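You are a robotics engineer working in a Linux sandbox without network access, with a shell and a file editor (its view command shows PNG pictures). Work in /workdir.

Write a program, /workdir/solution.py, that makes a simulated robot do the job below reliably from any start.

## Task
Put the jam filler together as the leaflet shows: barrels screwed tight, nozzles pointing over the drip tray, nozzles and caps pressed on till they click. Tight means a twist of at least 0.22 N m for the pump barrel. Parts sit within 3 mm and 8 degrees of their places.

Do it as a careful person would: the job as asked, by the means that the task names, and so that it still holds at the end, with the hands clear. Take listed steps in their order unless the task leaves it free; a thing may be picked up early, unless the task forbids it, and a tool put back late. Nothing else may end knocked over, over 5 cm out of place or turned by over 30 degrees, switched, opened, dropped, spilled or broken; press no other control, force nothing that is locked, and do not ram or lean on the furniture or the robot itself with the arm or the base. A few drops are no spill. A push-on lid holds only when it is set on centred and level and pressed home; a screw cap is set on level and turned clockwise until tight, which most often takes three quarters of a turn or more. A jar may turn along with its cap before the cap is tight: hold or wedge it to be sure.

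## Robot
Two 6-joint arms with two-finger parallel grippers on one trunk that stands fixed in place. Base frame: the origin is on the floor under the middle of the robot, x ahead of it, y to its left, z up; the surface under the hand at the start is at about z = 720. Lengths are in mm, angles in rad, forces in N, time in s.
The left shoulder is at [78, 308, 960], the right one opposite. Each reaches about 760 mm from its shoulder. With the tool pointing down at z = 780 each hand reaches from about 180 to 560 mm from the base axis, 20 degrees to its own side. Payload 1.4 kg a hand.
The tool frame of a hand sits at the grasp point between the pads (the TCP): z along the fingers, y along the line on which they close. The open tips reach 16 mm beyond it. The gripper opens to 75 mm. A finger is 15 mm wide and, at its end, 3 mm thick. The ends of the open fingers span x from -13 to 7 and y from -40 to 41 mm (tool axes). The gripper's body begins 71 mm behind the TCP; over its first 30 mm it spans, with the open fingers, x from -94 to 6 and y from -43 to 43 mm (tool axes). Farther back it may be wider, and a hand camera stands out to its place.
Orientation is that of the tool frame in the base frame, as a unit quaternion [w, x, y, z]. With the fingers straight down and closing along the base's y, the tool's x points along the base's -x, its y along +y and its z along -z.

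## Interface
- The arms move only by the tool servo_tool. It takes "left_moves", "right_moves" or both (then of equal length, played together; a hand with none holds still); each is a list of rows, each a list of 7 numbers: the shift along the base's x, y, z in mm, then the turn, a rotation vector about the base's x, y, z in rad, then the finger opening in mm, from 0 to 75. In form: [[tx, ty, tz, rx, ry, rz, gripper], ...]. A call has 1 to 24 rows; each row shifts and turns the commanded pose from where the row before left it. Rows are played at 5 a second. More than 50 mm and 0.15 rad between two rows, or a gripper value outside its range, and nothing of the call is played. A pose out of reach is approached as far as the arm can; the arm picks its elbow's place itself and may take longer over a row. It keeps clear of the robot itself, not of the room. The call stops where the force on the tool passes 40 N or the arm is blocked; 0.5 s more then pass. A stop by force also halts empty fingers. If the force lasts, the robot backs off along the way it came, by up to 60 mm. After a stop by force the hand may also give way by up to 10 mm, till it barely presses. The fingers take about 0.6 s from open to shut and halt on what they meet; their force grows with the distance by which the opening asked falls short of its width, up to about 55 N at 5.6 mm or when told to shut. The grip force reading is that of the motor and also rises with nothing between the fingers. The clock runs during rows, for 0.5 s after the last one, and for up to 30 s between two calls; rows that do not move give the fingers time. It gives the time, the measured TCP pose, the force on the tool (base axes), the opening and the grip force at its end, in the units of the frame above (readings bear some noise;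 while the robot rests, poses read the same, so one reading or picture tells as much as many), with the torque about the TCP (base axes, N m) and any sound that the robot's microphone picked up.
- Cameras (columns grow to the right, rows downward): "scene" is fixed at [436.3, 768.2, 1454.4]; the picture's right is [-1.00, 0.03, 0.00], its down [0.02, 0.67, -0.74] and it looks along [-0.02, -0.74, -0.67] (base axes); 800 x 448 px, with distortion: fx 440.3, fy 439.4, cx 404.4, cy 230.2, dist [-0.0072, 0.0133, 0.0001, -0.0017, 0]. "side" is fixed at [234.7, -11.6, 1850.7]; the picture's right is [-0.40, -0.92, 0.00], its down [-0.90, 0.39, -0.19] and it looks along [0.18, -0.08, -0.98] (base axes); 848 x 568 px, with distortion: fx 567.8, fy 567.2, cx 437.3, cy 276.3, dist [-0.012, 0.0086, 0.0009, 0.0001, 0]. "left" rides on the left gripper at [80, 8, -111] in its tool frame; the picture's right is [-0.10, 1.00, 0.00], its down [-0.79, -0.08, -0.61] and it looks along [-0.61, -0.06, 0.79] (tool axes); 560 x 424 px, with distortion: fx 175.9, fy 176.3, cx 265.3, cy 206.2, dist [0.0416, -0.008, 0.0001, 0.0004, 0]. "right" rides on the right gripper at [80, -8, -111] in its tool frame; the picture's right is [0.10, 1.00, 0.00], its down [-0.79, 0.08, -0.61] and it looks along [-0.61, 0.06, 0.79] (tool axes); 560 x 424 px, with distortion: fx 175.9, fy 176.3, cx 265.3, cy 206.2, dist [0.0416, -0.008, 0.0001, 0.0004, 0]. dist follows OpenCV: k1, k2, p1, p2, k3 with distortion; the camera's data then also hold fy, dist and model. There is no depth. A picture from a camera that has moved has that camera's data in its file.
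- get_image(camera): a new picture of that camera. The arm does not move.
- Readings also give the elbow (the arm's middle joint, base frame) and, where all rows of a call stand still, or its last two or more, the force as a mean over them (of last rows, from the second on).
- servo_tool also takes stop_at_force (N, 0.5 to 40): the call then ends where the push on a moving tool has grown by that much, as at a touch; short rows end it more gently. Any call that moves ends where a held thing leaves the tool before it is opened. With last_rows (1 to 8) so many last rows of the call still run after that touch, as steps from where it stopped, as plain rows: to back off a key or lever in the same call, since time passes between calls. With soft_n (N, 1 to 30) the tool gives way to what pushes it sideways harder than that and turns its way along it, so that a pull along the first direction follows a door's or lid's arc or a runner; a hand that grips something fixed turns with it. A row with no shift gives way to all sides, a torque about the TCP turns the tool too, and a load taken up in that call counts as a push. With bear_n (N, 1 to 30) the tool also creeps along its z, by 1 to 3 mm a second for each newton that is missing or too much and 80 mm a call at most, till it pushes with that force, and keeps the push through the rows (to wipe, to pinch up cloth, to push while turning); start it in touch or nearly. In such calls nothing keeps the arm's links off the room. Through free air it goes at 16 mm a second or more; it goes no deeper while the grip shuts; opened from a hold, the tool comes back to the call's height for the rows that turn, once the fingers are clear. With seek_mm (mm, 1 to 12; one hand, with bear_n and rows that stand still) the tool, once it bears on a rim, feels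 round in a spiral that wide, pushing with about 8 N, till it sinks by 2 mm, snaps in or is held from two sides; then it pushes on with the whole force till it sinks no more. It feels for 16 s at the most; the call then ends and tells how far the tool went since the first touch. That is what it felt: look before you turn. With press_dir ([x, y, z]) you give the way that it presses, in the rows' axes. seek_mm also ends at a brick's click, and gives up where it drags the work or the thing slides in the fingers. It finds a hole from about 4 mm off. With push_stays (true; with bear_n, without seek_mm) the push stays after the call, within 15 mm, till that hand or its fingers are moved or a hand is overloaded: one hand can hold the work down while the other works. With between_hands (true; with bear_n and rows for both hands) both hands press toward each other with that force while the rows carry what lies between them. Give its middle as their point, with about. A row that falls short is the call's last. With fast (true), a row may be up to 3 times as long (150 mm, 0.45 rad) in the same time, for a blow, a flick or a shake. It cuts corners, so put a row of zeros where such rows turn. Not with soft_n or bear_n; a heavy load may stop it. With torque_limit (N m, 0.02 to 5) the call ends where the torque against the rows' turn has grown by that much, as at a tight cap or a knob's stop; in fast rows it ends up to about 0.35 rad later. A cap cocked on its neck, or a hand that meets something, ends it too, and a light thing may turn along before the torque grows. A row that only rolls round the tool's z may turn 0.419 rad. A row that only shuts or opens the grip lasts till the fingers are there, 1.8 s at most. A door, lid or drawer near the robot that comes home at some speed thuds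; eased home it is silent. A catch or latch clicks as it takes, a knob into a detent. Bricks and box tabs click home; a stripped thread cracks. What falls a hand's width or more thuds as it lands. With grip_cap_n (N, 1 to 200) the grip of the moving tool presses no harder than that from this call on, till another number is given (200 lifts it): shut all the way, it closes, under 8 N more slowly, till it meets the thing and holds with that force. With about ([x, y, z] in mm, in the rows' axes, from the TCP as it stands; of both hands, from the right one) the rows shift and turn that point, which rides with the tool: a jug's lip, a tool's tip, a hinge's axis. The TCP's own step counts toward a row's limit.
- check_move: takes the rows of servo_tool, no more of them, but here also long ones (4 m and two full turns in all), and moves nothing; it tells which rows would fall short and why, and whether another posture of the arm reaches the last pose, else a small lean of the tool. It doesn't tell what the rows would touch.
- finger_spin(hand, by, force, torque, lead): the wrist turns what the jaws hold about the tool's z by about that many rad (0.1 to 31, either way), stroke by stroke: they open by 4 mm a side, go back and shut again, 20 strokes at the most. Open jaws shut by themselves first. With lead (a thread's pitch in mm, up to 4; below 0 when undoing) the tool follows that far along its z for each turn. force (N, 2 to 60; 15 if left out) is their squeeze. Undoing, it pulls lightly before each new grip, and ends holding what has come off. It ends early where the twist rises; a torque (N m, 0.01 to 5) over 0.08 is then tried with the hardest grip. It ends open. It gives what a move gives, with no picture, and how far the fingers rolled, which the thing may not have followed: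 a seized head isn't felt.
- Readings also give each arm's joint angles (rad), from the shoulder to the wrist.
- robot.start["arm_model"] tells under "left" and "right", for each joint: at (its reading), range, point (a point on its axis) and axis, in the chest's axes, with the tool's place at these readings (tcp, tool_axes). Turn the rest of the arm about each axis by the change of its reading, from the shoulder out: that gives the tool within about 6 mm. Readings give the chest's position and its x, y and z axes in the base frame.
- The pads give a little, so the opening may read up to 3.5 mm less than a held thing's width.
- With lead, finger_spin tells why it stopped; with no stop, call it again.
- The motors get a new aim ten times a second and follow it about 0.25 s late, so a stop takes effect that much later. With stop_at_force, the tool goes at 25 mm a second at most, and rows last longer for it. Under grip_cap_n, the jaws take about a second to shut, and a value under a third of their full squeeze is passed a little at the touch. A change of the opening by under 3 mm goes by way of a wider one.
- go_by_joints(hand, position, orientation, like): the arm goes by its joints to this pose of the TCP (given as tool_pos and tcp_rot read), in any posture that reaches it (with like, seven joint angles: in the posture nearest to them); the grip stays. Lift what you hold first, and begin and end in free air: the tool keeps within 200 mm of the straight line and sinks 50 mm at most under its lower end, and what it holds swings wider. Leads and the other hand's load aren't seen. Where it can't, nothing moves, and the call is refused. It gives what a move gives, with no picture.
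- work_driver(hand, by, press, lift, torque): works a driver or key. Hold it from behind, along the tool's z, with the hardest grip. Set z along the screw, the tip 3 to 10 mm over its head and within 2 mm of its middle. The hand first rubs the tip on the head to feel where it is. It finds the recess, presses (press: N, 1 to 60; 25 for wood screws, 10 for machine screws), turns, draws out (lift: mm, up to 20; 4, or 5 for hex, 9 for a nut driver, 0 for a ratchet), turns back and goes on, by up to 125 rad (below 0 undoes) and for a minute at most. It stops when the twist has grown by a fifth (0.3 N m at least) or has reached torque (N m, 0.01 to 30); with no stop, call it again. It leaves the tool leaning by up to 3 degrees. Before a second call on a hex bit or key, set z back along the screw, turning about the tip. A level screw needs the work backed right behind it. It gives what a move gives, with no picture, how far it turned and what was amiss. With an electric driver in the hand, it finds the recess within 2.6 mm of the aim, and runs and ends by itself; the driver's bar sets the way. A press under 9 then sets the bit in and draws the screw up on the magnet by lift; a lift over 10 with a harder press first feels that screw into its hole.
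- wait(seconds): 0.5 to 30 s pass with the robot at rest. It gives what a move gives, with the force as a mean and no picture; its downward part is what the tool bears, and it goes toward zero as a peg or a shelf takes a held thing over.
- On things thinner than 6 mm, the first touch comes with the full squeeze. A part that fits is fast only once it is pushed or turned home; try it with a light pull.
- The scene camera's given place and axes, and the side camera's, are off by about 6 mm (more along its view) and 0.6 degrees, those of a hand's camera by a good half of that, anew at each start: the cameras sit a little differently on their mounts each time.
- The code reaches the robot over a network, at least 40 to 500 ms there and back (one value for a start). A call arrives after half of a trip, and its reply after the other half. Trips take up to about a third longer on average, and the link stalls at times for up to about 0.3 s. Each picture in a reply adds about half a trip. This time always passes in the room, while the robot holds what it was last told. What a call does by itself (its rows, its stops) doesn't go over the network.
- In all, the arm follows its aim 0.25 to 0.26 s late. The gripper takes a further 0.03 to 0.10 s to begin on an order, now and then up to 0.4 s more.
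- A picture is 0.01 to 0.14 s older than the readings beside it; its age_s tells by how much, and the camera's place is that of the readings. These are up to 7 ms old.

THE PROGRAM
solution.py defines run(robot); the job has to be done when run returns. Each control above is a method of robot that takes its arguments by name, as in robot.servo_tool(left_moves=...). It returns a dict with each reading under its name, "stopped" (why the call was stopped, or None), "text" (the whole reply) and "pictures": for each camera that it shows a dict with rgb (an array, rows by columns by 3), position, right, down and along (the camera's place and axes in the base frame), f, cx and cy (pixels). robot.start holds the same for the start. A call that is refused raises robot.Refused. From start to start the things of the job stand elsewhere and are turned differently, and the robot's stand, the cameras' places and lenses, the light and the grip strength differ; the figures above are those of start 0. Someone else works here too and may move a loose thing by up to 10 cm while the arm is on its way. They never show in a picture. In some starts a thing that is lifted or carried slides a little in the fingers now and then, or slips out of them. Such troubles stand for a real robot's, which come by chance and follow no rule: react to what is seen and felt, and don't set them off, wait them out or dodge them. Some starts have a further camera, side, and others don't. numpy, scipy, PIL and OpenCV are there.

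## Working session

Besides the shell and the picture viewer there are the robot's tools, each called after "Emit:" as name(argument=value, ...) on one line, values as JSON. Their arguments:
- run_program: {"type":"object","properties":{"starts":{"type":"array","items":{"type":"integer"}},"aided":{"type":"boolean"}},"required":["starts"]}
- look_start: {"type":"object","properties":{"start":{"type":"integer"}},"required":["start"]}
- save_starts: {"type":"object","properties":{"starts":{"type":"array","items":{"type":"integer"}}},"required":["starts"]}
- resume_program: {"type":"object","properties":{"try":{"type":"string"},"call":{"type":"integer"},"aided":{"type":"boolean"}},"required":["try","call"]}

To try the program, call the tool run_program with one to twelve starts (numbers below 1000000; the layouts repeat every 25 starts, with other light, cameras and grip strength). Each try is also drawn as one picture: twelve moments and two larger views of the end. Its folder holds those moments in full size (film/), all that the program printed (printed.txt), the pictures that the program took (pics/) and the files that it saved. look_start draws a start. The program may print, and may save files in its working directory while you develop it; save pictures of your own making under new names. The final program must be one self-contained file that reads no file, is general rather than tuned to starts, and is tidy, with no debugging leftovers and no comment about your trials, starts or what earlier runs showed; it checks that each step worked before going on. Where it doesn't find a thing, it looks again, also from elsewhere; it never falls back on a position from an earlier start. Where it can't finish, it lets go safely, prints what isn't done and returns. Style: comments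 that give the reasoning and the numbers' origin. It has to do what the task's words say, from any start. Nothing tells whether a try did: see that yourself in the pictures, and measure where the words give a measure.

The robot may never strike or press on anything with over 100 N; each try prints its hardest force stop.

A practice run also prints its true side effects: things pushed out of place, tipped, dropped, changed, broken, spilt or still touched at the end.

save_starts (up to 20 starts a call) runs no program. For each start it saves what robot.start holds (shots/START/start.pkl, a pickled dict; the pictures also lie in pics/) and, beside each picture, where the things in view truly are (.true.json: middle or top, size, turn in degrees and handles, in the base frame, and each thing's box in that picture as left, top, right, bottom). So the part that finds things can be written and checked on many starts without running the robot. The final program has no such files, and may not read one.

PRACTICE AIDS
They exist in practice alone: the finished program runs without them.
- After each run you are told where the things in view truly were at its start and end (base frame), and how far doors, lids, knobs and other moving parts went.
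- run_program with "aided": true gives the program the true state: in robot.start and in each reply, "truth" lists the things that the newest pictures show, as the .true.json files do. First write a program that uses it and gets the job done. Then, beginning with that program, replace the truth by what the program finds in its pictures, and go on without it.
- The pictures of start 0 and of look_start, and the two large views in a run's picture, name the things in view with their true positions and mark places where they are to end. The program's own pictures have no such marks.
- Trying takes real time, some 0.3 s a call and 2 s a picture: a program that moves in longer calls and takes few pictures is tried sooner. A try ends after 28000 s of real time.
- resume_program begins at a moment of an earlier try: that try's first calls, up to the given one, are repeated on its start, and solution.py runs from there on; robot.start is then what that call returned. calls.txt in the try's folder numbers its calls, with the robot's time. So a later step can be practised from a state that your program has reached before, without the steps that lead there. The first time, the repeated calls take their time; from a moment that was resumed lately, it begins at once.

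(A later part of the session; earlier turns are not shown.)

Emit:
run_program(starts=[125,126,127,128,129,130,131,133,134,135,137,147], aided=true)

```text
start 125: the program ran to its end; ended at 1206 s after 781 calls; force stops 0; side effects: none; picture: runs/023_start125/film.png
truly, at the start (base frame, mm): drip tray middle [428.0, -446.0, 729.0], turned 161.0 degrees; pump valve middle [651.0, 127.0, 730.0], turned 143.0 degrees; seal ring middle [562.0, 221.0, 724.0], turned 20.0 degrees; piston middle [477.0, 92.0, 769.0], turned -19.0 degrees; pump valve middle [653.0, 61.0, 730.0], turned 76.0 degrees; seal ring middle [642.0, 222.0, 724.0], turned -45.0 degrees; piston middle [580.0, 140.0, 769.0], turned 22.0 degrees; push bar middle [349.0, -51.0, 732.0], turned -97.0 degrees; jam hopper middle [643.0, -284.0, 787.0], turned -77.0 degrees; follower plate middle [419.0, -278.0, 750.0], turned 171.0 degrees; hopper lid middle [578.0, 357.0, 736.0], turned -137.0 degrees; pump barrel middle [674.0, -129.0, 755.0], turned -10.0 degrees; piston cap middle [410.0, 259.0, 731.0], turned -8.0 degrees; filling nozzle middle [531.0, -253.0, 747.0], turned -77.0 degrees; pump barrel middle [347.0, 246.0, 755.0], turned -29.0 degrees; piston cap middle [340.0, -274.0, 731.0], turned 107.0 degrees
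truly, at the end (base frame, mm): drip tray middle [425.0, -50.0, 740.0], turned -90.0 degrees; pump valve middle [516.0, 11.0, 775.0], turned 118.0 degrees; seal ring middle [514.0, 10.0, 769.0], turned -10.0 degrees; piston middle [516.0, 11.0, 836.0], turned -28.0 degrees; pump valve middle [514.0, -109.0, 775.0], turned 59.0 degrees; seal ring middle [516.0, -110.0, 769.0], turned -86.0 degrees; piston middle [516.0, -110.0, 836.0], turned -2.0 degrees; push bar middle [516.0, -49.0, 874.0], turned -90.0 degrees; jam hopper middle [588.0, -49.0, 824.0], turned -50.0 degrees; follower plate middle [590.0, -48.0, 841.0], turned -167.0 degrees; hopper lid middle [587.0, -50.0, 891.0], turned 178.0 degrees; pump barrel middle [515.0, -110.0, 808.0], turned -4.0 degrees; piston cap middle [516.0, -110.0, 881.0], turned -25.0 degrees; filling nozzle middle [448.0, -72.0, 784.0], turned -90.0 degrees; pump barrel middle [515.0, 10.0, 808.0], turned -51.0 degrees; piston cap middle [516.0, 11.0, 881.0], turned 121.0 degrees
barrel: the barrel isn't to be seen
barrel: the barrel isn't where it was
barrel: the barrel isn't where it was
barrel: the barrel isn't where it was
barrel: the barrel isn't where it was
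cap: the cap slipped out of the fingers

start 126: the program ran to its end; ended at 1069 s after 713 calls; force stops 0; side effects: none; picture: runs/023_start126/film.png
truly, at the start (base frame, mm): drip tray middle [369.0, -256.0, 729.0], turned -89.0 degrees; pump valve middle [589.0, 124.0, 730.0], turned 113.0 degrees; seal ring middle [600.0, 286.0, 724.0], turned 9.0 degrees; piston middle [529.0, 280.0, 769.0], turned -9.0 degrees; pump valve middle [338.0, 189.0, 730.0], turned 88.0 degrees; seal ring middle [463.0, 145.0, 724.0], turned 75.0 degrees; piston middle [669.0, 217.0, 769.0], turned -102.0 degrees; push bar middle [334.0, -38.0, 732.0], turned -83.0 degrees; jam hopper middle [650.0, -264.0, 787.0], turned -94.0 degrees; follower plate middle [455.0, -304.0, 750.0], turned -93.0 degrees; hopper lid middle [507.0, 412.0, 736.0], turned 106.0 degrees; pump barrel middle [440.0, 221.0, 755.0], turned -25.0 degrees; piston cap middle [534.0, 164.0, 731.0], turned 0.0 degrees; filling nozzle middle [552.0, -202.0, 747.0], turned -94.0 degrees; pump barrel middle [666.0, 122.0, 755.0], turned 154.0 degrees; piston cap middle [346.0, 103.0, 731.0], turned 73.0 degrees
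truly, at the end (base frame, mm): drip tray middle [427.0, -50.0, 740.0], turned -90.0 degrees; pump valve middle [515.0, -109.0, 775.0], turned 82.0 degrees; seal ring middle [516.0, 10.0, 769.0], turned -14.0 degrees; piston middle [516.0, 10.0, 836.0], turned -40.0 degrees; pump valve middle [516.0, 10.0, 775.0], turned 80.0 degrees; seal ring middle [514.0, -110.0, 769.0], turned 61.0 degrees; piston middle [516.0, -110.0, 836.0], turned -139.0 degrees; push bar middle [517.0, -49.0, 874.0], turned -90.0 degrees; jam hopper middle [588.0, -50.0, 824.0], turned -69.0 degrees; follower plate middle [586.0, -50.0, 841.0], turned -71.0 degrees; hopper lid middle [588.0, -50.0, 891.0], turned 62.0 degrees; pump barrel middle [515.0, 10.0, 808.0], turned -55.0 degrees; piston cap middle [516.0, 10.0, 881.0], turned -15.0 degrees; filling nozzle middle [448.0, -72.0, 784.0], turned -90.0 degrees; pump barrel middle [515.0, -110.0, 808.0], turned 124.0 degrees; piston cap middle [516.0, -110.0, 881.0], turned 36.0 degrees

start 127: the program ran to its end; ended at 671 s after 344 calls; force stops 0; side effects: none; picture: runs/023_start127/film.png
truly, at the start (base frame, mm): drip tray middle [361.0, -215.0, 729.0], turned -90.0 degrees; pump valve middle [634.0, 246.0, 730.0], turned 67.0 degrees; seal ring middle [328.0, 100.0, 724.0], turned -172.0 degrees; piston middle [616.0, 294.0, 769.0], turned -93.0 degrees; pump valve middle [310.0, -8.0, 730.0], turned -178.0 degrees; seal ring middle [489.0, 323.0, 724.0], turned 113.0 degrees; piston middle [644.0, 148.0, 769.0], turned 90.0 degrees; push bar middle [351.0, -17.0, 732.0], turned -89.0 degrees; jam hopper middle [645.0, -249.0, 787.0], turned -101.0 degrees; follower plate middle [446.0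, -203.0, 750.0], turned -95.0 degrees; hopper lid middle [353.0, 411.0, 736.0], turned -92.0 degrees; pump barrel middle [359.0, 230.0, 755.0], turned 88.0 degrees; piston cap middle [554.0, 191.0, 731.0], turned 10.0 degrees; filling nozzle middle [555.0, -175.0, 747.0], turned -101.0 degrees; pump barrel middle [447.0, 207.0, 755.0], turned -84.0 degrees; piston cap middle [296.0, -163.0, 731.0], turned -168.0 degrees
truly, at the end (base frame, mm): drip tray middle [426.0, 0.0, 740.0], turned -88.0 degrees; pump valve middle [744.0, 301.0, 730.0], turned -125.0 degrees; seal ring middle [328.0, 100.0, 724.0], turned -172.0 degrees; piston middle [616.0, 294.0, 769.0], turned -93.0 degrees; pump valve middle [514.0, 60.0, 775.0], turned -177.0 degrees; seal ring middle [489.0, 323.0, 724.0], turned 113.0 degrees; piston middle [644.0, 148.0, 769.0], turned 90.0 degrees; push bar middle [351.0, -17.0, 732.0], turned -89.0 degrees; jam hopper middle [645.0, -249.0, 787.0], turned -101.0 degrees; follower plate middle [446.0, -203.0, 750.0], turned -95.0 degrees; hopper lid middle [353.0, 411.0, 736.0], turned -92.0 degrees; pump barrel middle [359.0, 230.0, 755.0], turned 88.0 degrees; piston cap middle [554.0, 191.0, 731.0], turned 10.0 degrees; filling nozzle middle [448.0, -22.0, 784.0], turned -90.0 degrees; pump barrel middle [447.0, 207.0, 755.0], turned -84.0 degrees; piston cap middle [296.0, -163.0, 731.0], turned -168.0 degrees
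valve: the valve wasn't gripped as meant
valve: the valve wasn't gripped as meant
valve: the valve wasn't gripped as meant
valve: the valve isn't where it was
valve: the piston isn't where it was
valve: the valve isn't where it was
valve: the valve wasn't gripped as meant
valve: the valve wasn't gripped as meant
valve: the valve wasn't gripped as meant
valve: there is no way to get the valve to its place
Not done: valve, ring, ring, barrel, barrel, piston, piston, bar, cap, cap, hopper, follower, lid

start 128: the program ran to its end; ended at 1035 s after 689 calls; force stops 0; side effects: none; picture: runs/023_start128/film.png
truly, at the start (base frame, mm): drip tray middle [375.0, -329.0, 729.0], turned -62.0 degrees; pump valve middle [594.0, 147.0, 730.0], turned 5.0 degrees; seal ring middle [635.0, 290.0, 724.0], turned 45.0 degrees; piston middle [673.0, -19.0, 769.0], turned 138.0 degrees; pump valve middle [559.0, 318.0, 730.0], turned 148.0 degrees; seal ring middle [493.0, 163.0, 724.0], turned 92.0 degrees; piston middle [374.0, 313.0, 769.0], turned 150.0 degrees; push bar middle [345.0, 7.0, 732.0], turned -84.0 degrees; jam hopper middle [617.0, -246.0, 787.0], turned -99.0 degrees; follower plate middle [417.0, -201.0, 750.0], turned -5.0 degrees; hopper lid middle [489.0, 433.0, 736.0], turned -47.0 degrees; pump barrel middle [382.0, 213.0, 755.0], turned 78.0 degrees; piston cap middle [378.0, 136.0, 731.0], turned -41.0 degrees; filling nozzle middle [525.0, -176.0, 747.0], turned -99.0 degrees; pump barrel middle [499.0, 261.0, 755.0], turned -12.0 degrees; piston cap middle [338.0, -112.0, 731.0], turned 102.0 degrees
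truly, at the end (base frame, mm): drip tray middle [427.0, 0.0, 740.0], turned -90.0 degrees; pump valve middle [515.0, -59.0, 775.0], turned -15.0 degrees; seal ring middle [515.0, -60.0, 769.0], turned 15.0 degrees; piston middle [515.0, -60.0, 836.0], turned 123.0 degrees; pump valve middle [514.0, 60.0, 775.0], turned 119.0 degrees; seal ring middle [515.0, 60.0, 769.0], turned 76.0 degrees; piston middle [515.0, 61.0, 836.0], turned 134.0 degrees; push bar middle [515.0, 0.0, 874.0], turned -91.0 degrees; jam hopper middle [588.0, 0.0, 824.0], turned -84.0 degrees; follower plate middle [590.0, -2.0, 841.0], turned 8.0 degrees; hopper lid middle [588.0, 1.0, 891.0], turned -91.0 degrees; pump barrel middle [515.0, 60.0, 808.0], turned 56.0 degrees; piston cap middle [515.0, -60.0, 881.0], turned -72.0 degrees; filling nozzle middle [448.0, -22.0, 784.0], turned -89.0 degrees; pump barrel middle [515.0, -60.0, 808.0], turned -72.0 degrees; piston cap middle [515.0, 61.0, 881.0], turned 124.0 degrees

start 129: the program ran to its end; ended at 1144 s after 546 calls; force stops 0; side effects: none; picture: runs/023_start129/film.png
truly, at the start (base frame, mm): drip tray middle [346.0, -260.0, 729.0], turned -91.0 degrees; pump valve middle [317.0, 147.0, 730.0], turned -71.0 degrees; seal ring middle [404.0, 121.0, 724.0], turned 152.0 degrees; piston middle [672.0, 149.0, 769.0], turned 165.0 degrees; pump valve middle [587.0, 248.0, 730.0], turned 21.0 degrees; seal ring middle [583.0, 318.0, 724.0], turned -19.0 degrees; piston middle [672.0, 76.0, 769.0], turned -95.0 degrees; push bar middle [351.0, -44.0, 732.0], turned -84.0 degrees; jam hopper middle [650.0, -279.0, 787.0], turned -95.0 degrees; follower plate middle [451.0, -226.0, 750.0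], turned -79.0 degrees; hopper lid middle [439.0, 315.0, 736.0], turned -88.0 degrees; pump barrel middle [566.0, 170.0, 755.0], turned -34.0 degrees; piston cap middle [312.0, 92.0, 731.0], turned 158.0 degrees; filling nozzle middle [553.0, -215.0, 747.0], turned -95.0 degrees; pump barrel middle [486.0, 203.0, 755.0], turned -160.0 degrees; piston cap middle [450.0, -318.0, 731.0], turned -110.0 degrees
truly, at the end (base frame, mm): drip tray middle [427.0, -50.0, 740.0], turned -90.0 degrees; pump valve middle [515.0, 10.0, 775.0], turned -94.0 degrees; seal ring middle [516.0, 10.0, 769.0], turned 138.0 degrees; piston middle [672.0, 149.0, 769.0], turned 165.0 degrees; pump valve middle [515.0, -109.0, 775.0], turned -17.0 degrees; seal ring middle [514.0, -110.0, 769.0], turned -57.0 degrees; piston middle [672.0, 76.0, 769.0], turned -95.0 degrees; push bar middle [350.0, -37.0, 732.0], turned -86.0 degrees; jam hopper middle [650.0, -280.0, 787.0], turned -95.0 degrees; follower plate middle [451.0, -226.0, 750.0], turned -79.0 degrees; hopper lid middle [439.0, 315.0, 736.0], turned -88.0 degrees; pump barrel middle [663.0, -158.0, 743.0], turned -33.0 degrees; piston cap middle [312.0, 92.0, 731.0], turned 158.0 degrees; filling nozzle middle [448.0, -72.0, 784.0], turned -90.0 degrees; pump barrel middle [515.0, 10.0, 808.0], turned 171.0 degrees; piston cap middle [450.0, -318.0, 731.0], turned -110.0 degrees
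tray: the tray slipped out of the fingers
barrel: the barrel wasn't gripped as meant
barrel: the barrel wasn't gripped as meant
barrel: the barrel wasn't gripped as meant
barrel: the barrel wasn't gripped as meant
barrel: the barrel wasn't gripped as meant
barrel: the barrel wasn't gripped as meant
barrel: the barrel wasn't gripped as meant
barrel: the barrel wasn't gripped as meant
Not done: barrel, piston, piston, bar, cap, cap, hopper, follower, lid

start 130: the program crashed; ended at 1288 s after 878 calls; force stops 0; side effects: none; picture: runs/023_start130/film.png
truly, at the start (base frame, mm): drip tray middle [309.0, -275.0, 729.0], turned -79.0 degrees; pump valve middle [311.0, -163.0, 730.0], turned -72.0 degrees; seal ring middle [404.0, 243.0, 724.0], turned -91.0 degrees; piston middle [492.0, 274.0, 769.0], turned -87.0 degrees; pump valve middle [365.0, 192.0, 730.0], turned 5.0 degrees; seal ring middle [306.0, 226.0, 724.0], turned -159.0 degrees; piston middle [544.0, 217.0, 769.0], turned 48.0 degrees; push bar middle [304.0, -52.0, 732.0], turned -88.0 degrees; jam hopper middle [580.0, -270.0, 787.0], turned -90.0 degrees; follower plate middle [407.0, -270.0, 750.0], turned -90.0 degrees; hopper lid middle [377.0, 369.0, 736.0], turned 81.0 degrees; pump barrel middle [680.0, 242.0, 755.0], turned 180.0 degrees; piston cap middle [429.0, 148.0, 731.0], turned -133.0 degrees; filling nozzle middle [478.0, -215.0, 747.0], turned -90.0 degrees; pump barrel middle [530.0, 128.0, 755.0], turned -8.0 degrees; piston cap middle [377.0, 122.0, 731.0], turned 131.0 degrees
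truly, at the end (base frame, mm): drip tray middle [376.0, -50.0, 740.0], turned -89.0 degrees; seal ring middle [466.0, 10.0, 769.0], turned -136.0 degrees; piston middle [465.0, -110.0, 836.0], turned -132.0 degrees; pump valve middle [466.0, -110.0, 775.0], turned -26.0 degrees; seal ring middle [465.0, -110.0, 769.0], turned 163.0 degrees; piston middle [465.0, 11.0, 836.0], turned 26.0 degrees; push bar middle [465.0, -49.0, 874.0], turned -90.0 degrees; jam hopper middle [538.0, -50.0, 824.0], turned -71.0 degrees; follower plate middle [536.0, -52.0, 841.0], turned -68.0 degrees; hopper lid middle [538.0, -51.0, 891.0], turned 28.0 degrees; pump barrel middle [465.0, -110.0, 808.0], turned 52.0 degrees; piston cap middle [465.0, 11.0, 881.0], turned -148.0 degrees; filling nozzle middle [398.0, -72.0, 784.0], turned -90.0 degrees; pump barrel middle [465.0, 10.0, 808.0], turned -28.0 degrees; piston cap middle [465.0, -110.0, 881.0], turned 101.0 degrees; filling nozzle middle [398.0, -29.0, 784.0], turned -89.0 degrees
barrel: the barrel doesn't get tight
hopper: the hopper doesn't sit in its place
Traceback (most recent call last):
  File "solution.py", line 5, in run
    job=Job(Tap(robot)); job.run(); job.arms.robot.log('END',len(job.fitted),'cpu',time.process_time())
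                         ~~~~~~~^^
  File "/workdir/src/m8_job.py", line 399, in run
    if not self.carry_out(step):
           ~~~~~~~~~~~~~~^^^^^^
  File "/workdir/src/m8_job.py", line 374, in carry_out
    self.fit_part(step)
    ~~~~~~~~~~~~~^^^^^^
  File "/workdir/src/m8_job.py", line 269, in fit_part
    self.leave(step, part, twin)
    ~~~~~~~~~~^^^^^^^^^^^^^^^^^^
  File "/workdir/src/m8_job.py", line 243, in leave
    self.report(f"left {due:.0f}/{score:.2f}", step, part)  #DEV
    ~~~~~~~~~~~^^^^^^^^^^^^^^^^^^^^^^^^^^^^^^^^^^^^^^^^^^^
  File "/workdir/src/m8_job.py", line 72, in report
    self.arms.robot.log(f"  {tag} t{r['time_s']:.0f} off{d[:2]} z{T[2, 3]:.1f} lean{np.degrees(T[:2, 2])}" + ("" if part.kind in ROUND else f" yaw{np.degrees(wrap(2 * d[5]) / 2):.1f}"), self.sight.tell(part), f"F{r[h + '_ft_force']} w{r[h + '_width']}" if h in HANDS else "", r.get("heard", ""), "|", self.arms.robot.true(part.kind, self.world.pose(part)))  #DEV
                                                                                                                                                                                                                                                                                                             ~~~~~~~~~~~~~~~~~~~~^^^^^^^^^^^^^^^^^^^^^^^^^^^^^^^^^^
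  File "/workdir/dev/rig.py", line 26, in true
    mid=apply(T,SHAPES[kind].ball[0]); C=[t for t in s.truth or [] if NAME[t['name']]==kind and norm(np.array(t['centre'])-mid)<30]
                                                                      ~~~~^^^^^^^^^^^
KeyError: 'jam filler base'

start 131: the program ran to its end; ended at 1074 s after 662 calls; force stops 0; side effects: none; picture: runs/023_start131/film.png
truly, at the start (base frame, mm): drip tray middle [404.0, -215.0, 729.0], turned 4.0 degrees; pump valve middle [404.0, 459.0, 730.0], turned -161.0 degrees; seal ring middle [572.0, 298.0, 724.0], turned -75.0 degrees; piston middle [497.0, 334.0, 769.0], turned 11.0 degrees; pump valve middle [260.0, 90.0, 730.0], turned -163.0 degrees; seal ring middle [332.0, 468.0, 724.0], turned 28.0 degrees; piston middle [617.0, 150.0, 769.0], turned -156.0 degrees; push bar middle [302.0, 150.0, 732.0], turned -90.0 degrees; jam hopper middle [580.0, -70.0, 787.0], turned -90.0 degrees; follower plate middle [362.0, -63.0, 750.0], turned -95.0 degrees; hopper lid middle [513.0, 439.0, 736.0], turned -144.0 degrees; pump barrel middle [398.0, 308.0, 755.0], turned -76.0 degrees; piston cap middle [303.0, 31.0, 731.0], turned 60.0 degrees; filling nozzle middle [478.0, -15.0, 747.0], turned -90.0 degrees; pump barrel middle [286.0, 272.0, 755.0], turned -97.0 degrees; piston cap middle [377.0, -144.0, 731.0], turned -74.0 degrees
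truly, at the end (base frame, mm): drip tray middle [378.0, 150.0, 740.0], turned 90.0 degrees; pump valve middle [465.0, 210.0, 775.0], turned 161.0 degrees; seal ring middle [464.0, 90.0, 769.0], turned -135.0 degrees; piston middle [465.0, 209.0, 836.0], turned 27.0 degrees; pump valve middle [465.0, 91.0, 775.0], turned -125.0 degrees; seal ring middle [466.0, 211.0, 769.0], turned -18.0 degrees; piston middle [465.0, 90.0, 836.0], turned -133.0 degrees; push bar middle [466.0, 150.0, 874.0], turned 90.0 degrees; jam hopper middle [538.0, 150.0, 824.0], turned -77.0 degrees; follower plate middle [538.0, 150.0, 841.0], turned -66.0 degrees; hopper lid middle [539.0, 150.0, 891.0], turned 179.0 degrees; pump barrel middle [465.0, 210.0, 808.0], turned 178.0 degrees; piston cap middle [465.0, 209.0, 881.0], turned 105.0 degrees; filling nozzle middle [398.0, 173.0, 784.0], turned -91.0 degrees; pump barrel middle [465.0, 90.0, 808.0], turned -81.0 degrees; piston cap middle [465.0, 90.0, 881.0], turned -36.0 degrees

start 133: the program ran to its end; ended at 2428 s after 1692 calls; force stops 0; side effects: none; picture: runs/023_start133/film.png
truly, at the start (base frame, mm): drip tray middle [396.0, -177.0, 729.0], turned -163.0 degrees; pump valve middle [390.0, 270.0, 730.0], turned 71.0 degrees; seal ring middle [370.0, 362.0, 724.0], turned 170.0 degrees; piston middle [560.0, 511.0, 769.0], turned -84.0 degrees; pump valve middle [343.0, 236.0, 730.0], turned -95.0 degrees; seal ring middle [498.0, 292.0, 724.0], turned -103.0 degrees; piston middle [740.0, 322.0, 769.0], turned 51.0 degrees; push bar middle [347.0, -13.0, 732.0], turned -77.0 degrees; jam hopper middle [630.0, -170.0, 787.0], turned -90.0 degrees; follower plate middle [418.0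, -312.0, 750.0], turned 39.0 degrees; hopper lid middle [468.0, 392.0, 736.0], turned -101.0 degrees; pump barrel middle [496.0, 216.0, 755.0], turned -102.0 degrees; piston cap middle [607.0, 354.0, 731.0], turned 14.0 degrees; filling nozzle middle [528.0, -115.0, 747.0], turned -90.0 degrees; pump barrel middle [609.0, 284.0, 755.0], turned -2.0 degrees; piston cap middle [412.0, -90.0, 731.0], turned 143.0 degrees
truly, at the end (base frame, mm): drip tray middle [427.0, 52.0, 740.0], turned -90.0 degrees; pump valve middle [514.0, -10.0, 775.0], turned 42.0 degrees; seal ring middle [514.0, 110.0, 769.0], turned 156.0 degrees; piston middle [516.0, 110.0, 836.0], turned -109.0 degrees; pump valve middle [515.0, 110.0, 775.0], turned -140.0 degrees; seal ring middle [516.0, -10.0, 769.0], turned 166.0 degrees; piston middle [516.0, -10.0, 836.0], turned 30.0 degrees; push bar middle [515.0, 49.0, 874.0], turned -90.0 degrees; jam hopper middle [588.0, 50.0, 824.0], turned -60.0 degrees; follower plate middle [586.0, 50.0, 841.0], turned 75.0 degrees; hopper lid middle [403.0, 246.0, 736.0], turned -57.0 degrees; pump barrel middle [515.0, 110.0, 808.0], turned 172.0 degrees; piston cap middle [516.0, -10.0, 881.0], turned -7.0 degrees; filling nozzle middle [448.0, 28.0, 784.0], turned -90.0 degrees; pump barrel middle [515.0, -10.0, 808.0], turned -46.0 degrees; piston cap middle [516.0, 110.0, 881.0], turned 179.0 degrees
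bar: the hopper isn't where it was
follower: the follower slipped out of the fingers
follower: the follower doesn't go in
lid: the lid doesn't go in
lid: the lid doesn't go in
lid: the lid doesn't go in
lid: the lid doesn't go in
lid: the lid doesn't go in
lid: the lid doesn't go in
lid: the lid doesn't go in
lid: the lid doesn't go in
Not done: lid

start 134: the program ran to its end; ended at 383 s after 135 calls; force stops 0; side effects: none; picture: runs/023_start134/film.png
truly, at the start (base frame, mm): drip tray middle [380.0, -310.0, 729.0], turned -30.0 degrees; pump valve middle [293.0, 374.0, 730.0], turned -30.0 degrees; seal ring middle [369.0, 374.0, 724.0], turned -29.0 degrees; piston middle [642.0, 126.0, 769.0], turned -123.0 degrees; pump valve middle [258.0, -12.0, 730.0], turned 130.0 degrees; seal ring middle [425.0, 244.0, 724.0], turned 46.0 degrees; piston middle [283.0, 439.0, 769.0], turned -37.0 degrees; push bar middle [305.0, 13.0, 732.0], turned -88.0 degrees; jam hopper middle [604.0, -178.0, 787.0], turned -87.0 degrees; follower plate middle [386.0, -127.0, 750.0], turned -105.0 degrees; hopper lid middle [501.0, 480.0, 736.0], turned -77.0 degrees; pump barrel middle [331.0, 240.0, 755.0], turned 2.0 degrees; piston cap middle [287.0, 147.0, 731.0], turned 22.0 degrees; filling nozzle middle [500.0, -127.0, 747.0], turned -87.0 degrees; pump barrel middle [522.0, 332.0, 755.0], turned -131.0 degrees; piston cap middle [296.0, -172.0, 731.0], turned -135.0 degrees
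truly, at the end (base frame, mm): drip tray middle [364.0, -297.0, 729.0], turned -89.0 degrees; pump valve middle [293.0, 374.0, 730.0], turned -30.0 degrees; seal ring middle [369.0, 374.0, 724.0], turned -29.0 degrees; piston middle [642.0, 126.0, 769.0], turned -123.0 degrees; pump valve middle [258.0, -12.0, 730.0], turned 130.0 degrees; seal ring middle [425.0, 244.0, 724.0], turned 46.0 degrees; piston middle [283.0, 439.0, 769.0], turned -37.0 degrees; push bar middle [305.0, 13.0, 732.0], turned -88.0 degrees; jam hopper middle [604.0, -178.0, 787.0], turned -87.0 degrees; follower plate middle [386.0, -127.0, 750.0], turned -105.0 degrees; hopper lid middle [501.0, 480.0, 736.0], turned -77.0 degrees; pump barrel middle [331.0, 240.0, 755.0], turned 2.0 degrees; piston cap middle [287.0, 147.0, 731.0], turned 22.0 degrees; filling nozzle middle [500.0, -127.0, 747.0], turned -87.0 degrees; pump barrel middle [522.0, 332.0, 755.0], turned -131.0 degrees; piston cap middle [296.0, -172.0, 731.0], turned -135.0 degrees
tray: there is no way to get the tray to its place
tray: the filler isn't where it was
tray: the filler isn't where it was
tray: the filler isn't where it was
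tray: the tray can't be set in as it is held
tray: there is no way to get the tray to its place
tray: there is no way to get the tray to its place
tray: there is no way to get the tray to its place
Not done: tray, nozzle, nozzle, valve, valve, ring, ring, barrel, barrel, piston, piston, bar, cap, cap, hopper, follower, lid

start 135: the program ran to its end; ended at 641 s after 390 calls; force stops 0; side effects: none; picture: runs/023_start135/film.png
truly, at the start (base frame, mm): drip tray middle [347.0, -225.0, 729.0], turned -88.0 degrees; pump valve middle [534.0, 138.0, 730.0], turned -62.0 degrees; seal ring middle [613.0, 157.0, 724.0], turned 52.0 degrees; piston middle [672.0, 64.0, 769.0], turned -94.0 degrees; pump valve middle [553.0, 333.0, 730.0], turned 32.0 degrees; seal ring middle [679.0, 301.0, 724.0], turned 98.0 degrees; piston middle [415.0, 286.0, 769.0], turned -176.0 degrees; push bar middle [342.0, 79.0, 732.0], turned 86.0 degrees; jam hopper middle [652.0, -225.0, 787.0], turned -85.0 degrees; follower plate middle [449.0, -206.0, 750.0], turned -88.0 degrees; hopper lid middle [554.0, 459.0, 736.0], turned 65.0 degrees; pump barrel middle [515.0, 210.0, 755.0], turned 68.0 degrees; piston cap middle [414.0, 214.0, 731.0], turned -114.0 degrees; filling nozzle middle [546.0, -178.0, 747.0], turned -85.0 degrees; pump barrel middle [610.0, 232.0, 755.0], turned 168.0 degrees; piston cap middle [374.0, -336.0, 731.0], turned -46.0 degrees
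truly, at the end (base frame, mm): drip tray middle [425.0, 1.0, 740.0], turned -90.0 degrees; pump valve middle [514.0, -60.0, 775.0], turned -99.0 degrees; seal ring middle [514.0, -57.0, 784.0], turned 95.0 degrees; piston middle [672.0, 64.0, 769.0], turned -94.0 degrees; pump valve middle [515.0, 60.0, 775.0], turned 2.0 degrees; seal ring middle [514.0, 60.0, 769.0], turned 50.0 degrees; piston middle [415.0, 286.0, 769.0], turned -176.0 degrees; push bar middle [342.0, 79.0, 732.0], turned 86.0 degrees; jam hopper middle [652.0, -225.0, 787.0], turned -85.0 degrees; follower plate middle [449.0, -206.0, 750.0], turned -88.0 degrees; hopper lid middle [554.0, 459.0, 736.0], turned 65.0 degrees; pump barrel middle [515.0, 210.0, 755.0], turned 68.0 degrees; piston cap middle [414.0, 214.0, 731.0], turned -114.0 degrees; filling nozzle middle [448.0, -22.0, 784.0], turned -90.0 degrees; pump barrel middle [610.0, 232.0, 755.0], turned 168.0 degrees; piston cap middle [374.0, -336.0, 731.0], turned -46.0 degrees
ring: the ring slipped out of the fingers
ring: the ring isn't to be seen
ring: the ring isn't to be seen
ring: the ring isn't to be seen
ring: the ring isn't to be seen
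ring: the ring isn't to be seen
ring: the ring isn't to be seen
ring: the ring isn't to be seen
Not done: ring, barrel, barrel, piston, piston, bar, cap, cap, hopper, follower, lid

start 137: the program ran to its end; ended at 1091 s after 689 calls; force stops 0; side effects: none; picture: runs/023_start137/film.png
truly, at the start (base frame, mm): drip tray middle [359.0, -162.0, 729.0], turned -94.0 degrees; pump valve middle [598.0, 349.0, 730.0], turned -34.0 degrees; seal ring middle [420.0, 286.0, 724.0], turned -79.0 degrees; piston middle [671.0, 200.0, 769.0], turned 83.0 degrees; pump valve middle [684.0, 254.0, 730.0], turned -56.0 degrees; seal ring middle [637.0, 421.0, 724.0], turned 50.0 degrees; piston middle [687.0, 46.0, 769.0], turned 163.0 degrees; push bar middle [337.0, 135.0, 732.0], turned -78.0 degrees; jam hopper middle [651.0, -134.0, 787.0], turned -87.0 degrees; follower plate middle [453.0, -110.0, 750.0], turned -88.0 degrees; hopper lid middle [456.0, 509.0, 736.0], turned -137.0 degrees; pump barrel middle [550.0, 280.0, 755.0], turned 175.0 degrees; piston cap middle [350.0, 295.0, 731.0], turned 59.0 degrees; filling nozzle middle [547.0, -83.0, 747.0], turned -87.0 degrees; pump barrel middle [458.0, 386.0, 755.0], turned 110.0 degrees; piston cap middle [430.0, -204.0, 731.0], turned -35.0 degrees
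truly, at the end (base frame, mm): drip tray middle [425.0, 100.0, 740.0], turned -90.0 degrees; pump valve middle [515.0, 161.0, 775.0], turned -58.0 degrees; seal ring middle [514.0, 160.0, 769.0], turned -94.0 degrees; piston middle [515.0, 160.0, 836.0], turned 76.0 degrees; pump valve middle [515.0, 40.0, 775.0], turned -56.0 degrees; seal ring middle [516.0, 41.0, 769.0], turned 21.0 degrees; piston middle [515.0, 41.0, 836.0], turned 170.0 degrees; push bar middle [516.0, 101.0, 874.0], turned -90.0 degrees; jam hopper middle [587.0, 100.0, 824.0], turned -66.0 degrees; follower plate middle [587.0, 100.0, 841.0], turned -65.0 degrees; hopper lid middle [588.0, 100.0, 891.0], turned 171.0 degrees; pump barrel middle [515.0, 160.0, 808.0], turned 152.0 degrees; piston cap middle [515.0, 160.0, 881.0], turned 52.0 degrees; filling nozzle middle [448.0, 78.0, 784.0], turned -90.0 degrees; pump barrel middle [515.0, 40.0, 808.0], turned 59.0 degrees; piston cap middle [515.0, 41.0, 881.0], turned 3.0 degrees
cap: the cap isn't where it was

start 147: the program ran to its end; ended at 1226 s after 717 calls; force stops 0; side effects: none; picture: runs/023_start147/film.png
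truly, at the start (base frame, mm): drip tray middle [407.0, -192.0, 729.0], turned -101.0 degrees; pump valve middle [515.0, 332.0, 730.0], turned -92.0 degrees; seal ring middle [451.0, 359.0, 724.0], turned -74.0 degrees; piston middle [732.0, 210.0, 769.0], turned -175.0 degrees; pump valve middle [451.0, 432.0, 730.0], turned -35.0 degrees; seal ring middle [370.0, 258.0, 724.0], turned -127.0 degrees; piston middle [564.0, 256.0, 769.0], turned -67.0 degrees; push bar middle [376.0, 70.0, 732.0], turned 96.0 degrees; jam hopper middle [679.0, -160.0, 787.0], turned -95.0 degrees; follower plate middle [511.0, -313.0, 750.0], turned 74.0 degrees; hopper lid middle [612.0, 421.0, 736.0], turned 22.0 degrees; pump barrel middle [648.0, 262.0, 755.0], turned -55.0 degrees; piston cap middle [440.0, 246.0, 731.0], turned -81.0 degrees; filling nozzle middle [583.0, -97.0, 747.0], turned -95.0 degrees; pump barrel middle [745.0, 378.0, 755.0], turned -131.0 degrees; piston cap middle [385.0, -80.0, 731.0], turned -2.0 degrees
truly, at the end (base frame, mm): drip tray middle [476.0, 51.0, 740.0], turned -90.0 degrees; pump valve middle [565.0, -9.0, 775.0], turned -129.0 degrees; seal ring middle [565.0, -9.0, 769.0], turned -110.0 degrees; piston middle [564.0, -9.0, 836.0], turned 142.0 degrees; pump valve middle [565.0, 111.0, 775.0], turned -79.0 degrees; seal ring middle [566.0, 110.0, 769.0], turned -142.0 degrees; piston middle [565.0, 110.0, 836.0], turned -70.0 degrees; push bar middle [565.0, 51.0, 874.0], turned 90.0 degrees; jam hopper middle [397.0, -210.0, 779.0], turned -96.0 degrees; follower plate middle [511.0, -313.0, 750.0], turned 74.0 degrees; hopper lid middle [612.0, 421.0, 736.0], turned 22.0 degrees; pump barrel middle [565.0, 110.0, 808.0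], turned -81.0 degrees; piston cap middle [565.0, 110.0, 882.0], turned -106.0 degrees; filling nozzle middle [498.0, 28.0, 784.0], turned -90.0 degrees; pump barrel middle [565.0, -10.0, 808.0], turned -177.0 degrees; piston cap middle [564.0, -9.0, 882.0], turned -21.0 degrees
barrel: the barrel slipped out of the fingers
hopper: the filler isn't where it was
hopper: the right hand met something on its way
hopper: the right hand can't reach there
hopper: the right hand can't reach there
hopper: the right hand can't reach there
hopper: the right hand can't reach there
hopper: the right hand can't reach there
hopper: the right hand can't reach there
Not done: hopper, follower, lid
```

```bash
cd /workdir/runs; sed -n '/### 4 valve/,$p' 023_start127/log.txt | grep -v "^[0-9]*    vantage" | cut -c1-170 | head -70
```

```text
208 ### 4 valve left tilt 45 cost 3.8 at [633.4 240.  719.5]
214      . [[0.6, 0.8, 0.4]] 
214     home 1 [[0.6, 0.8, 0.4]] [0.4 0.6 0.3] q3 1.18
216      . [[-0.3, 1.0, 0.2]] 
216     home 1 [[-0.3, 1.0, 0.2]] [0.2 1.4 0.5] q3 1.19
218 TROUBLE the valve wasn't gripped as meant [([680.0, 278.0, 730.0], [720.0, 740.0], 0), ([514.0, 60.0, 775.0], [765.0, 785.0], 0)]
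228    trace base 0.64
228    trace rack 0.68
228    weak valve 64/0.01 
228    valve 0.0 0.0
228    socket valve 26/0.00 
228    find valve 0.61 [679.5 272. ] d[0.5 6. ] z0 tilt0
228    find barrel 0.39 [593.  572.5] 
228    find barrel 0.38 [444.5 202. ] d[2.5 5. ] z0 tilt0
228    find barrel 0.33 [425.  -5.] 
228    find barrel 0.32 [456.5 278.5] 
228    find barrel 0.07 [774.5 -74. ] 
228    find barrel 0.00 [788.  34.] 
228    find barrel 0.00 [806. -47.] 
228    find barrel 0.00 [788. 187.] 
241    trace base 0.63
241    trace rack 0.68
241    find barrel 0.38 [446. 202.] d[1. 5.] z0 tilt0
241    find barrel 0.37 [368.  584.5] 
241    find barrel 0.32 [420.5  -5. ] 
241    find barrel 0.24 [420.5 -42.5] 
241    find barrel 0.08 [779.  43.] 
241    find barrel 0.00 [767. -74.] 
241    find barrel 0.00 [785.  37.] 
241    find barrel 0.00 [788. 187.] 
241    find barrel 0.00 [812. -53.] 
241 ### 4 valve left tilt 45 cost 10.7 at [679.1 271.4 719.8]
244    no match left
244   LOW valve part 0/0.00 filler 0.00/0 L9 refined 0.00 [ -9.  -19.5] d[ 9.9 26.1] z0 tilt0
244 TROUBLE the valve isn't where it was [([680.0, 278.0, 730.0], [720.0, 740.0], 0), ([514.0, 60.0, 775.0], [765.0, 785.0], 0)]
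254    trace base 0.67
254    trace rack 0.65
254    valve 0.0 0.0
254    socket valve 20/0.00 
254    find valve 0.58 [679.5 272. ] d[0.5 6. ] z0 tilt0
254    find barrel 0.45 [446. 202.] d[1. 5.] z0 tilt0
254 ### 4 valve left tilt 45 cost 11.4 at [679.1 271.6 720. ]
257    gone? None piston 12/0.03 0.02 d[0.9 6.6] z0 tilt0
257 TROUBLE the piston isn't where it was [([680.0, 278.0, 730.0], [720.0, 740.0], 0), ([514.0, 60.0, 775.0], [765.0, 785.0], 0)]
267    trace base 0.67
267    trace rack 0.65
267 ### 4 valve left tilt 45 cost 12.3 at [679.3 271.5 719.9]
272      . [[1.8, 0.3, -1.5]] 
272     home 1 [[1.8, 0.3, -1.5]] [ 1.4  0.2 -1.3] q3 0.57
273    no match left
273   LOW valve part 0/0.00 filler 0.00/0 L9 refined 0.42 [18.  6.] d[-17.3   0.2] z0 tilt0
273 TROUBLE the valve isn't where it was [([680.0, 278.0, 730.0], [720.0, 740.0], 0), ([514.0, 60.0, 775.0], [765.0, 785.0], 0)]
283    trace base 0.67
283    trace rack 0.66
283    valve 0.0 0.0
283    socket valve 20/0.00 
283    find valve 0.58 [679.5 272. ] d[0.5 6. ] z0 tilt0
283 ### 4 valve left tilt 45 cost 13.2 at [679.2 271.6 719.9]
288      . [[2.4, 1.1, -1.8]] 
288     home 1 [[2.4, 1.1, -1.8]] [ 1.9  0.8 -1.4] q3 0.59
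290      . [[0.2, 0.8, 1.9]] 
290     home 1 [[0.2, 0.8, 1.9]] [2.1 1.4 0.1] q3 0.54
292 TROUBLE the valve wasn't gripped as meant [([708.0, 310.0, 730.0], [720.0, 740.0], 0), ([514.0, 60.0, 775.0], [765.0, 785.0], 0)]
302    trace base 0.66
302    trace rack 0.65
302    weak valve 57/0.00 
302    valve 0.0 0.0
302    socket valve 20/0.00 
302    find valve 0.61 [706.5 303.5] d[1.5 6.5] z0 tilt0
302 ### 4 valve left tilt 50 cost 6.6 at [706.8 303.6 720. ]
```

```bash
cd /workdir/runs; sed -n '/### 8 barrel/,$p' 023_start129/log.txt | grep -v "^[0-9]*    vantage" | cut -c1-170 | head -34; echo; grep -v "^[0-9]*    vantage" 023_start134/log.txt | cut -c1-170 | head -70
```

```text
364 ### 8 barrel left tilt 40 cost 1.2 at [565.7 169.  719.2]
369      . [[2.0, -1.4, -1.6]] 
369     home 1 [[2.0, -1.4, -1.6]] [ 1.6 -1.1 -1.3] q3 1.65
371      . [[0.3, -0.0, 1.1]] 
371     home 1 [[0.3, -0.0, 1.1]] [ 1.8 -1.1 -0.4] q3 1.65
376   brought t757 off[-6.2  8.1] z86.7 lean[ 1. -1.] part 57/0.75 filler 0.69/211 L0 F[-0.3, -0.9, -0.2] w40.3  | d[ 0.5 -0.4] z85 tilt2
378      . [[4.4, -4.9, 1.0]] 
379      . [[2.0, -2.8, 1.9]] 
379     home 2 [[2.0, -2.8, 1.9]] [ 4.1 -5.2  2.2] q3 0.80
381      . [[-1.2, 0.5, -1.6]] 
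381     home 1 [[-1.2, 0.5, -1.6]] [ 3.1 -4.7  0.9] q3 0.79
382   by hand t766 off[ 1.3 -0.7] z72.1 lean[-0.2  0. ] part 57/0.74 filler 0.74/186 L0 F[0.2, -0.4, -1.1] w39.9  | d[ 0.6 -0.2] z71 tilt0
383      . [[0.3, -0.1, 1.2]] 
383     home 1 [[0.3, -0.1, 1.2]] [ 3.4 -4.7  1.9] q3 0.81
383   aimed t768 off[-0.3  0.1] z68.8 lean[ 0.1 -0.1] part 57/0.74 filler 0.74/186 L0 F[0.7, -1.0, -0.3] w39.9  | d[ 0.1 -0.9] z68 tilt0
385   pushed t771 off[0.1 0.8] z61.0 lean[-0.1 -0.2] part 57/0.74 filler 0.74/186 L0 F[-1.5, 2.6, 9.2] w40.1  | d[-0.2 -0.5] z62 tilt0
385   lowered t771 off[0.1 0.8] z61.0 lean[-0.1 -0.2] part 57/0.74 filler 0.74/186 L0 F[-1.5, 2.6, 9.2] w40.1  | d[-0.2 -0.5] z62 tilt0
387   rested t773 off[-0.5  0.4] z62.4 lean[-0.2  0.5] part 57/0.81 filler 0.73/188 L0 F[-1.0, 0.7, 0.6] w40.1  | d[ 0.5 -0.2] z62 tilt0
390   left 74/0.68 t776 off[-0.1 -0.5] z61.3 lean[0.5 0.2] part 74/0.76 filler 0.75/218 L0   | d[-0.6  0.5] z62 tilt0
390 ### screw right tilt 10 from 95 to -43
401   stroke 137 M0.03  t808 off[-0.4 -0.4] z61.5 lean[0.4 0.3] part 74/0.67 filler 0.66/217 L0   | d[ 5.1 -1.7] z67 tilt0
407 TROUBLE the barrel wasn't gripped as meant [([663.0, -158.0, 743.0], [709.0, 776.0], 93), ([515.0, 10.0, 808.0], [773.0, 843.0], 0)]
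418    trace base 0.54
418    trace rack 0.54
418 ### screw right tilt 10 from 95 to -43
426 TROUBLE the barrel wasn't gripped as meant [([663.0, -158.0, 743.0], [709.0, 776.0], 93), ([515.0, 10.0, 808.0], [773.0, 843.0], 0)]
438    trace base 0.53
438    trace rack 0.57
438 ### screw right tilt 10 from 95 to -43
446 TROUBLE the barrel wasn't gripped as meant [([663.0, -158.0, 743.0], [709.0, 776.0], 93), ([515.0, 10.0, 808.0], [773.0, 843.0], 0)]
457    trace base 0.54
457    trace rack 0.54
457 ### screw right tilt 10 from 95 to -43
465 TROUBLE the barrel wasn't gripped as meant [([663.0, -158.0, 743.0], [709.0, 776.0], 93), ([515.0, 10.0, 808.0], [773.0, 843.0], 0)]

0 == cp 0
3    find base 0.32 [665. 107.] 
3    find lid 0.65 [491. 478.] d[10.  2.] z0 tilt0
3    find follower 0.56 [ 378.  -137.5] d[ 8.  10.5] z0 tilt0
3    find rack 0.33 [ 591.4 -186.6] 
3    find ring 0.78 [362.5 370.5] d[6.5 3.5] z0 tilt0
3    find ring 0.47 [418. 240.] d[7. 4.] z0 tilt0
3    find piston 0.43 [276. 437.] d[7. 2.] z0 tilt0
3    find valve 0.56 [286.5 371. ] d[6.5 3. ] z0 tilt0
3    find valve 0.45 [249. -19.] d[9. 7.] z0 tilt0
22    trace base 0.13
22    traced base 0.21 [ 154.5 -126.    -0.1    0.     0.    -0.1]
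22    trace rack 0.64
22    find piston 0.46 [645. 122.] d[-3.  4.] z0 tilt0
22    find bar 0.65 [305.5   9. ] d[-0.5  4. ] z0 tilt0
22    find tray 0.57 [ 379.7 -315.8] d[0.3 5.8] z0 tilt0
22    find cap 0.77 [289. 144.] d[-2.  3.] z0 tilt0
22    find cap 0.73 [ 296.5 -177. ] d[-0.5  5. ] z0 tilt0
22    find barrel 0.56 [524. 328.] d[-2.  4.] z0 tilt0
22    find barrel 0.46 [330.5 238. ] d[0.5 2. ] z0 tilt0
22 TROUBLE there is no way to get the tray to its place [([380.0, -310.0, 729.0], [720.0, 738.0], 0)]
43    trace base 0.13
43    traced base 0.19 [-79.5  66.    0.1   0.   -0.    0.2]
43    trace rack 0.63
43    weak piston 213/0.41 d[-3.   4.4] z0 tilt0
43 ### 0 tray right tilt 45 cost 3.6 at [ 379.6 -316.   719.9]
48      . [[1.8, 0.5, -1.2]] 
48     home 1 [[1.8, 0.5, -1.2]] [ 1.4  0.3 -1. ] q3 2.14
50      . [[1.1, -0.4, 1.2]] 
50     home 1 [[1.1, -0.4, 1.2]] [ 2.3  0.  -0.1] q3 2.14
56    no match right
56 TROUBLE the filler isn't where it was [([635.0, 49.0, 762.0], [752.0, 771.0], 2)]
67    trace base 0.16
67    traced base 0.21 [0. 0. 0. 0. 0. 0.]
67    trace rack 0.59
67    weak piston 94/0.38 d[-2.9  4.4] z0 tilt0
69    no match right
69 TROUBLE the filler isn't where it was [([638.0, 42.0, 766.0], [757.0, 776.0], 1)]
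80    trace base 0.16
80    traced base 0.21 [0. 0. 0. 0. 0. 0.]
80    trace rack 0.59
80    weak piston 94/0.38 d[-2.9  4.4] z0 tilt0
82    no match right
82 TROUBLE the filler isn't where it was [([638.0, 43.0, 768.0], [759.0, 777.0], 0)]
93    trace base 0.15
93    traced base 0.21 [ 28.5 148.5   0.2  -0.   -0.   -0.2]
93    trace rack 0.58
93 TROUBLE the tray can't be set in as it is held [([412.0, -54.0, 914.0], [892.0, 936.0], 36)]
103    trace base 0.13
103    traced base 0.23 [145.5 -97.5   0.   -0.   -0.   -0.3]
103    trace rack 0.55
103    weak piston 104/0.38 d[-2.1  4.4] z0 tilt0
105    no match right
112 TROUBLE there is no way to get the tray to its place [([364.0, -297.0, 729.0], [720.0, 738.0], 0)]
122    trace base 0.15
122    traced base 0.22 [-102.   -39.    -0.1   -0.     0.    -0.2]
122    trace rack 0.62
122 TROUBLE there is no way to get the tray to its place [([364.0, -297.0, 729.0], [720.0, 738.0], 0)]
132    trace base 0.16
132    traced base 0.22 [100.5  43.5   0.   -0.   -0.    0.2]
132    trace rack 0.57
132    weak piston 97/0.40 d[-2.2  3.7] z0 tilt0
132 TROUBLE there is no way to get the tray to its place [([364.0, -297.0, 729.0], [720.0, 738.0], 0)]
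135 END 0 cpu 143.60003046
```

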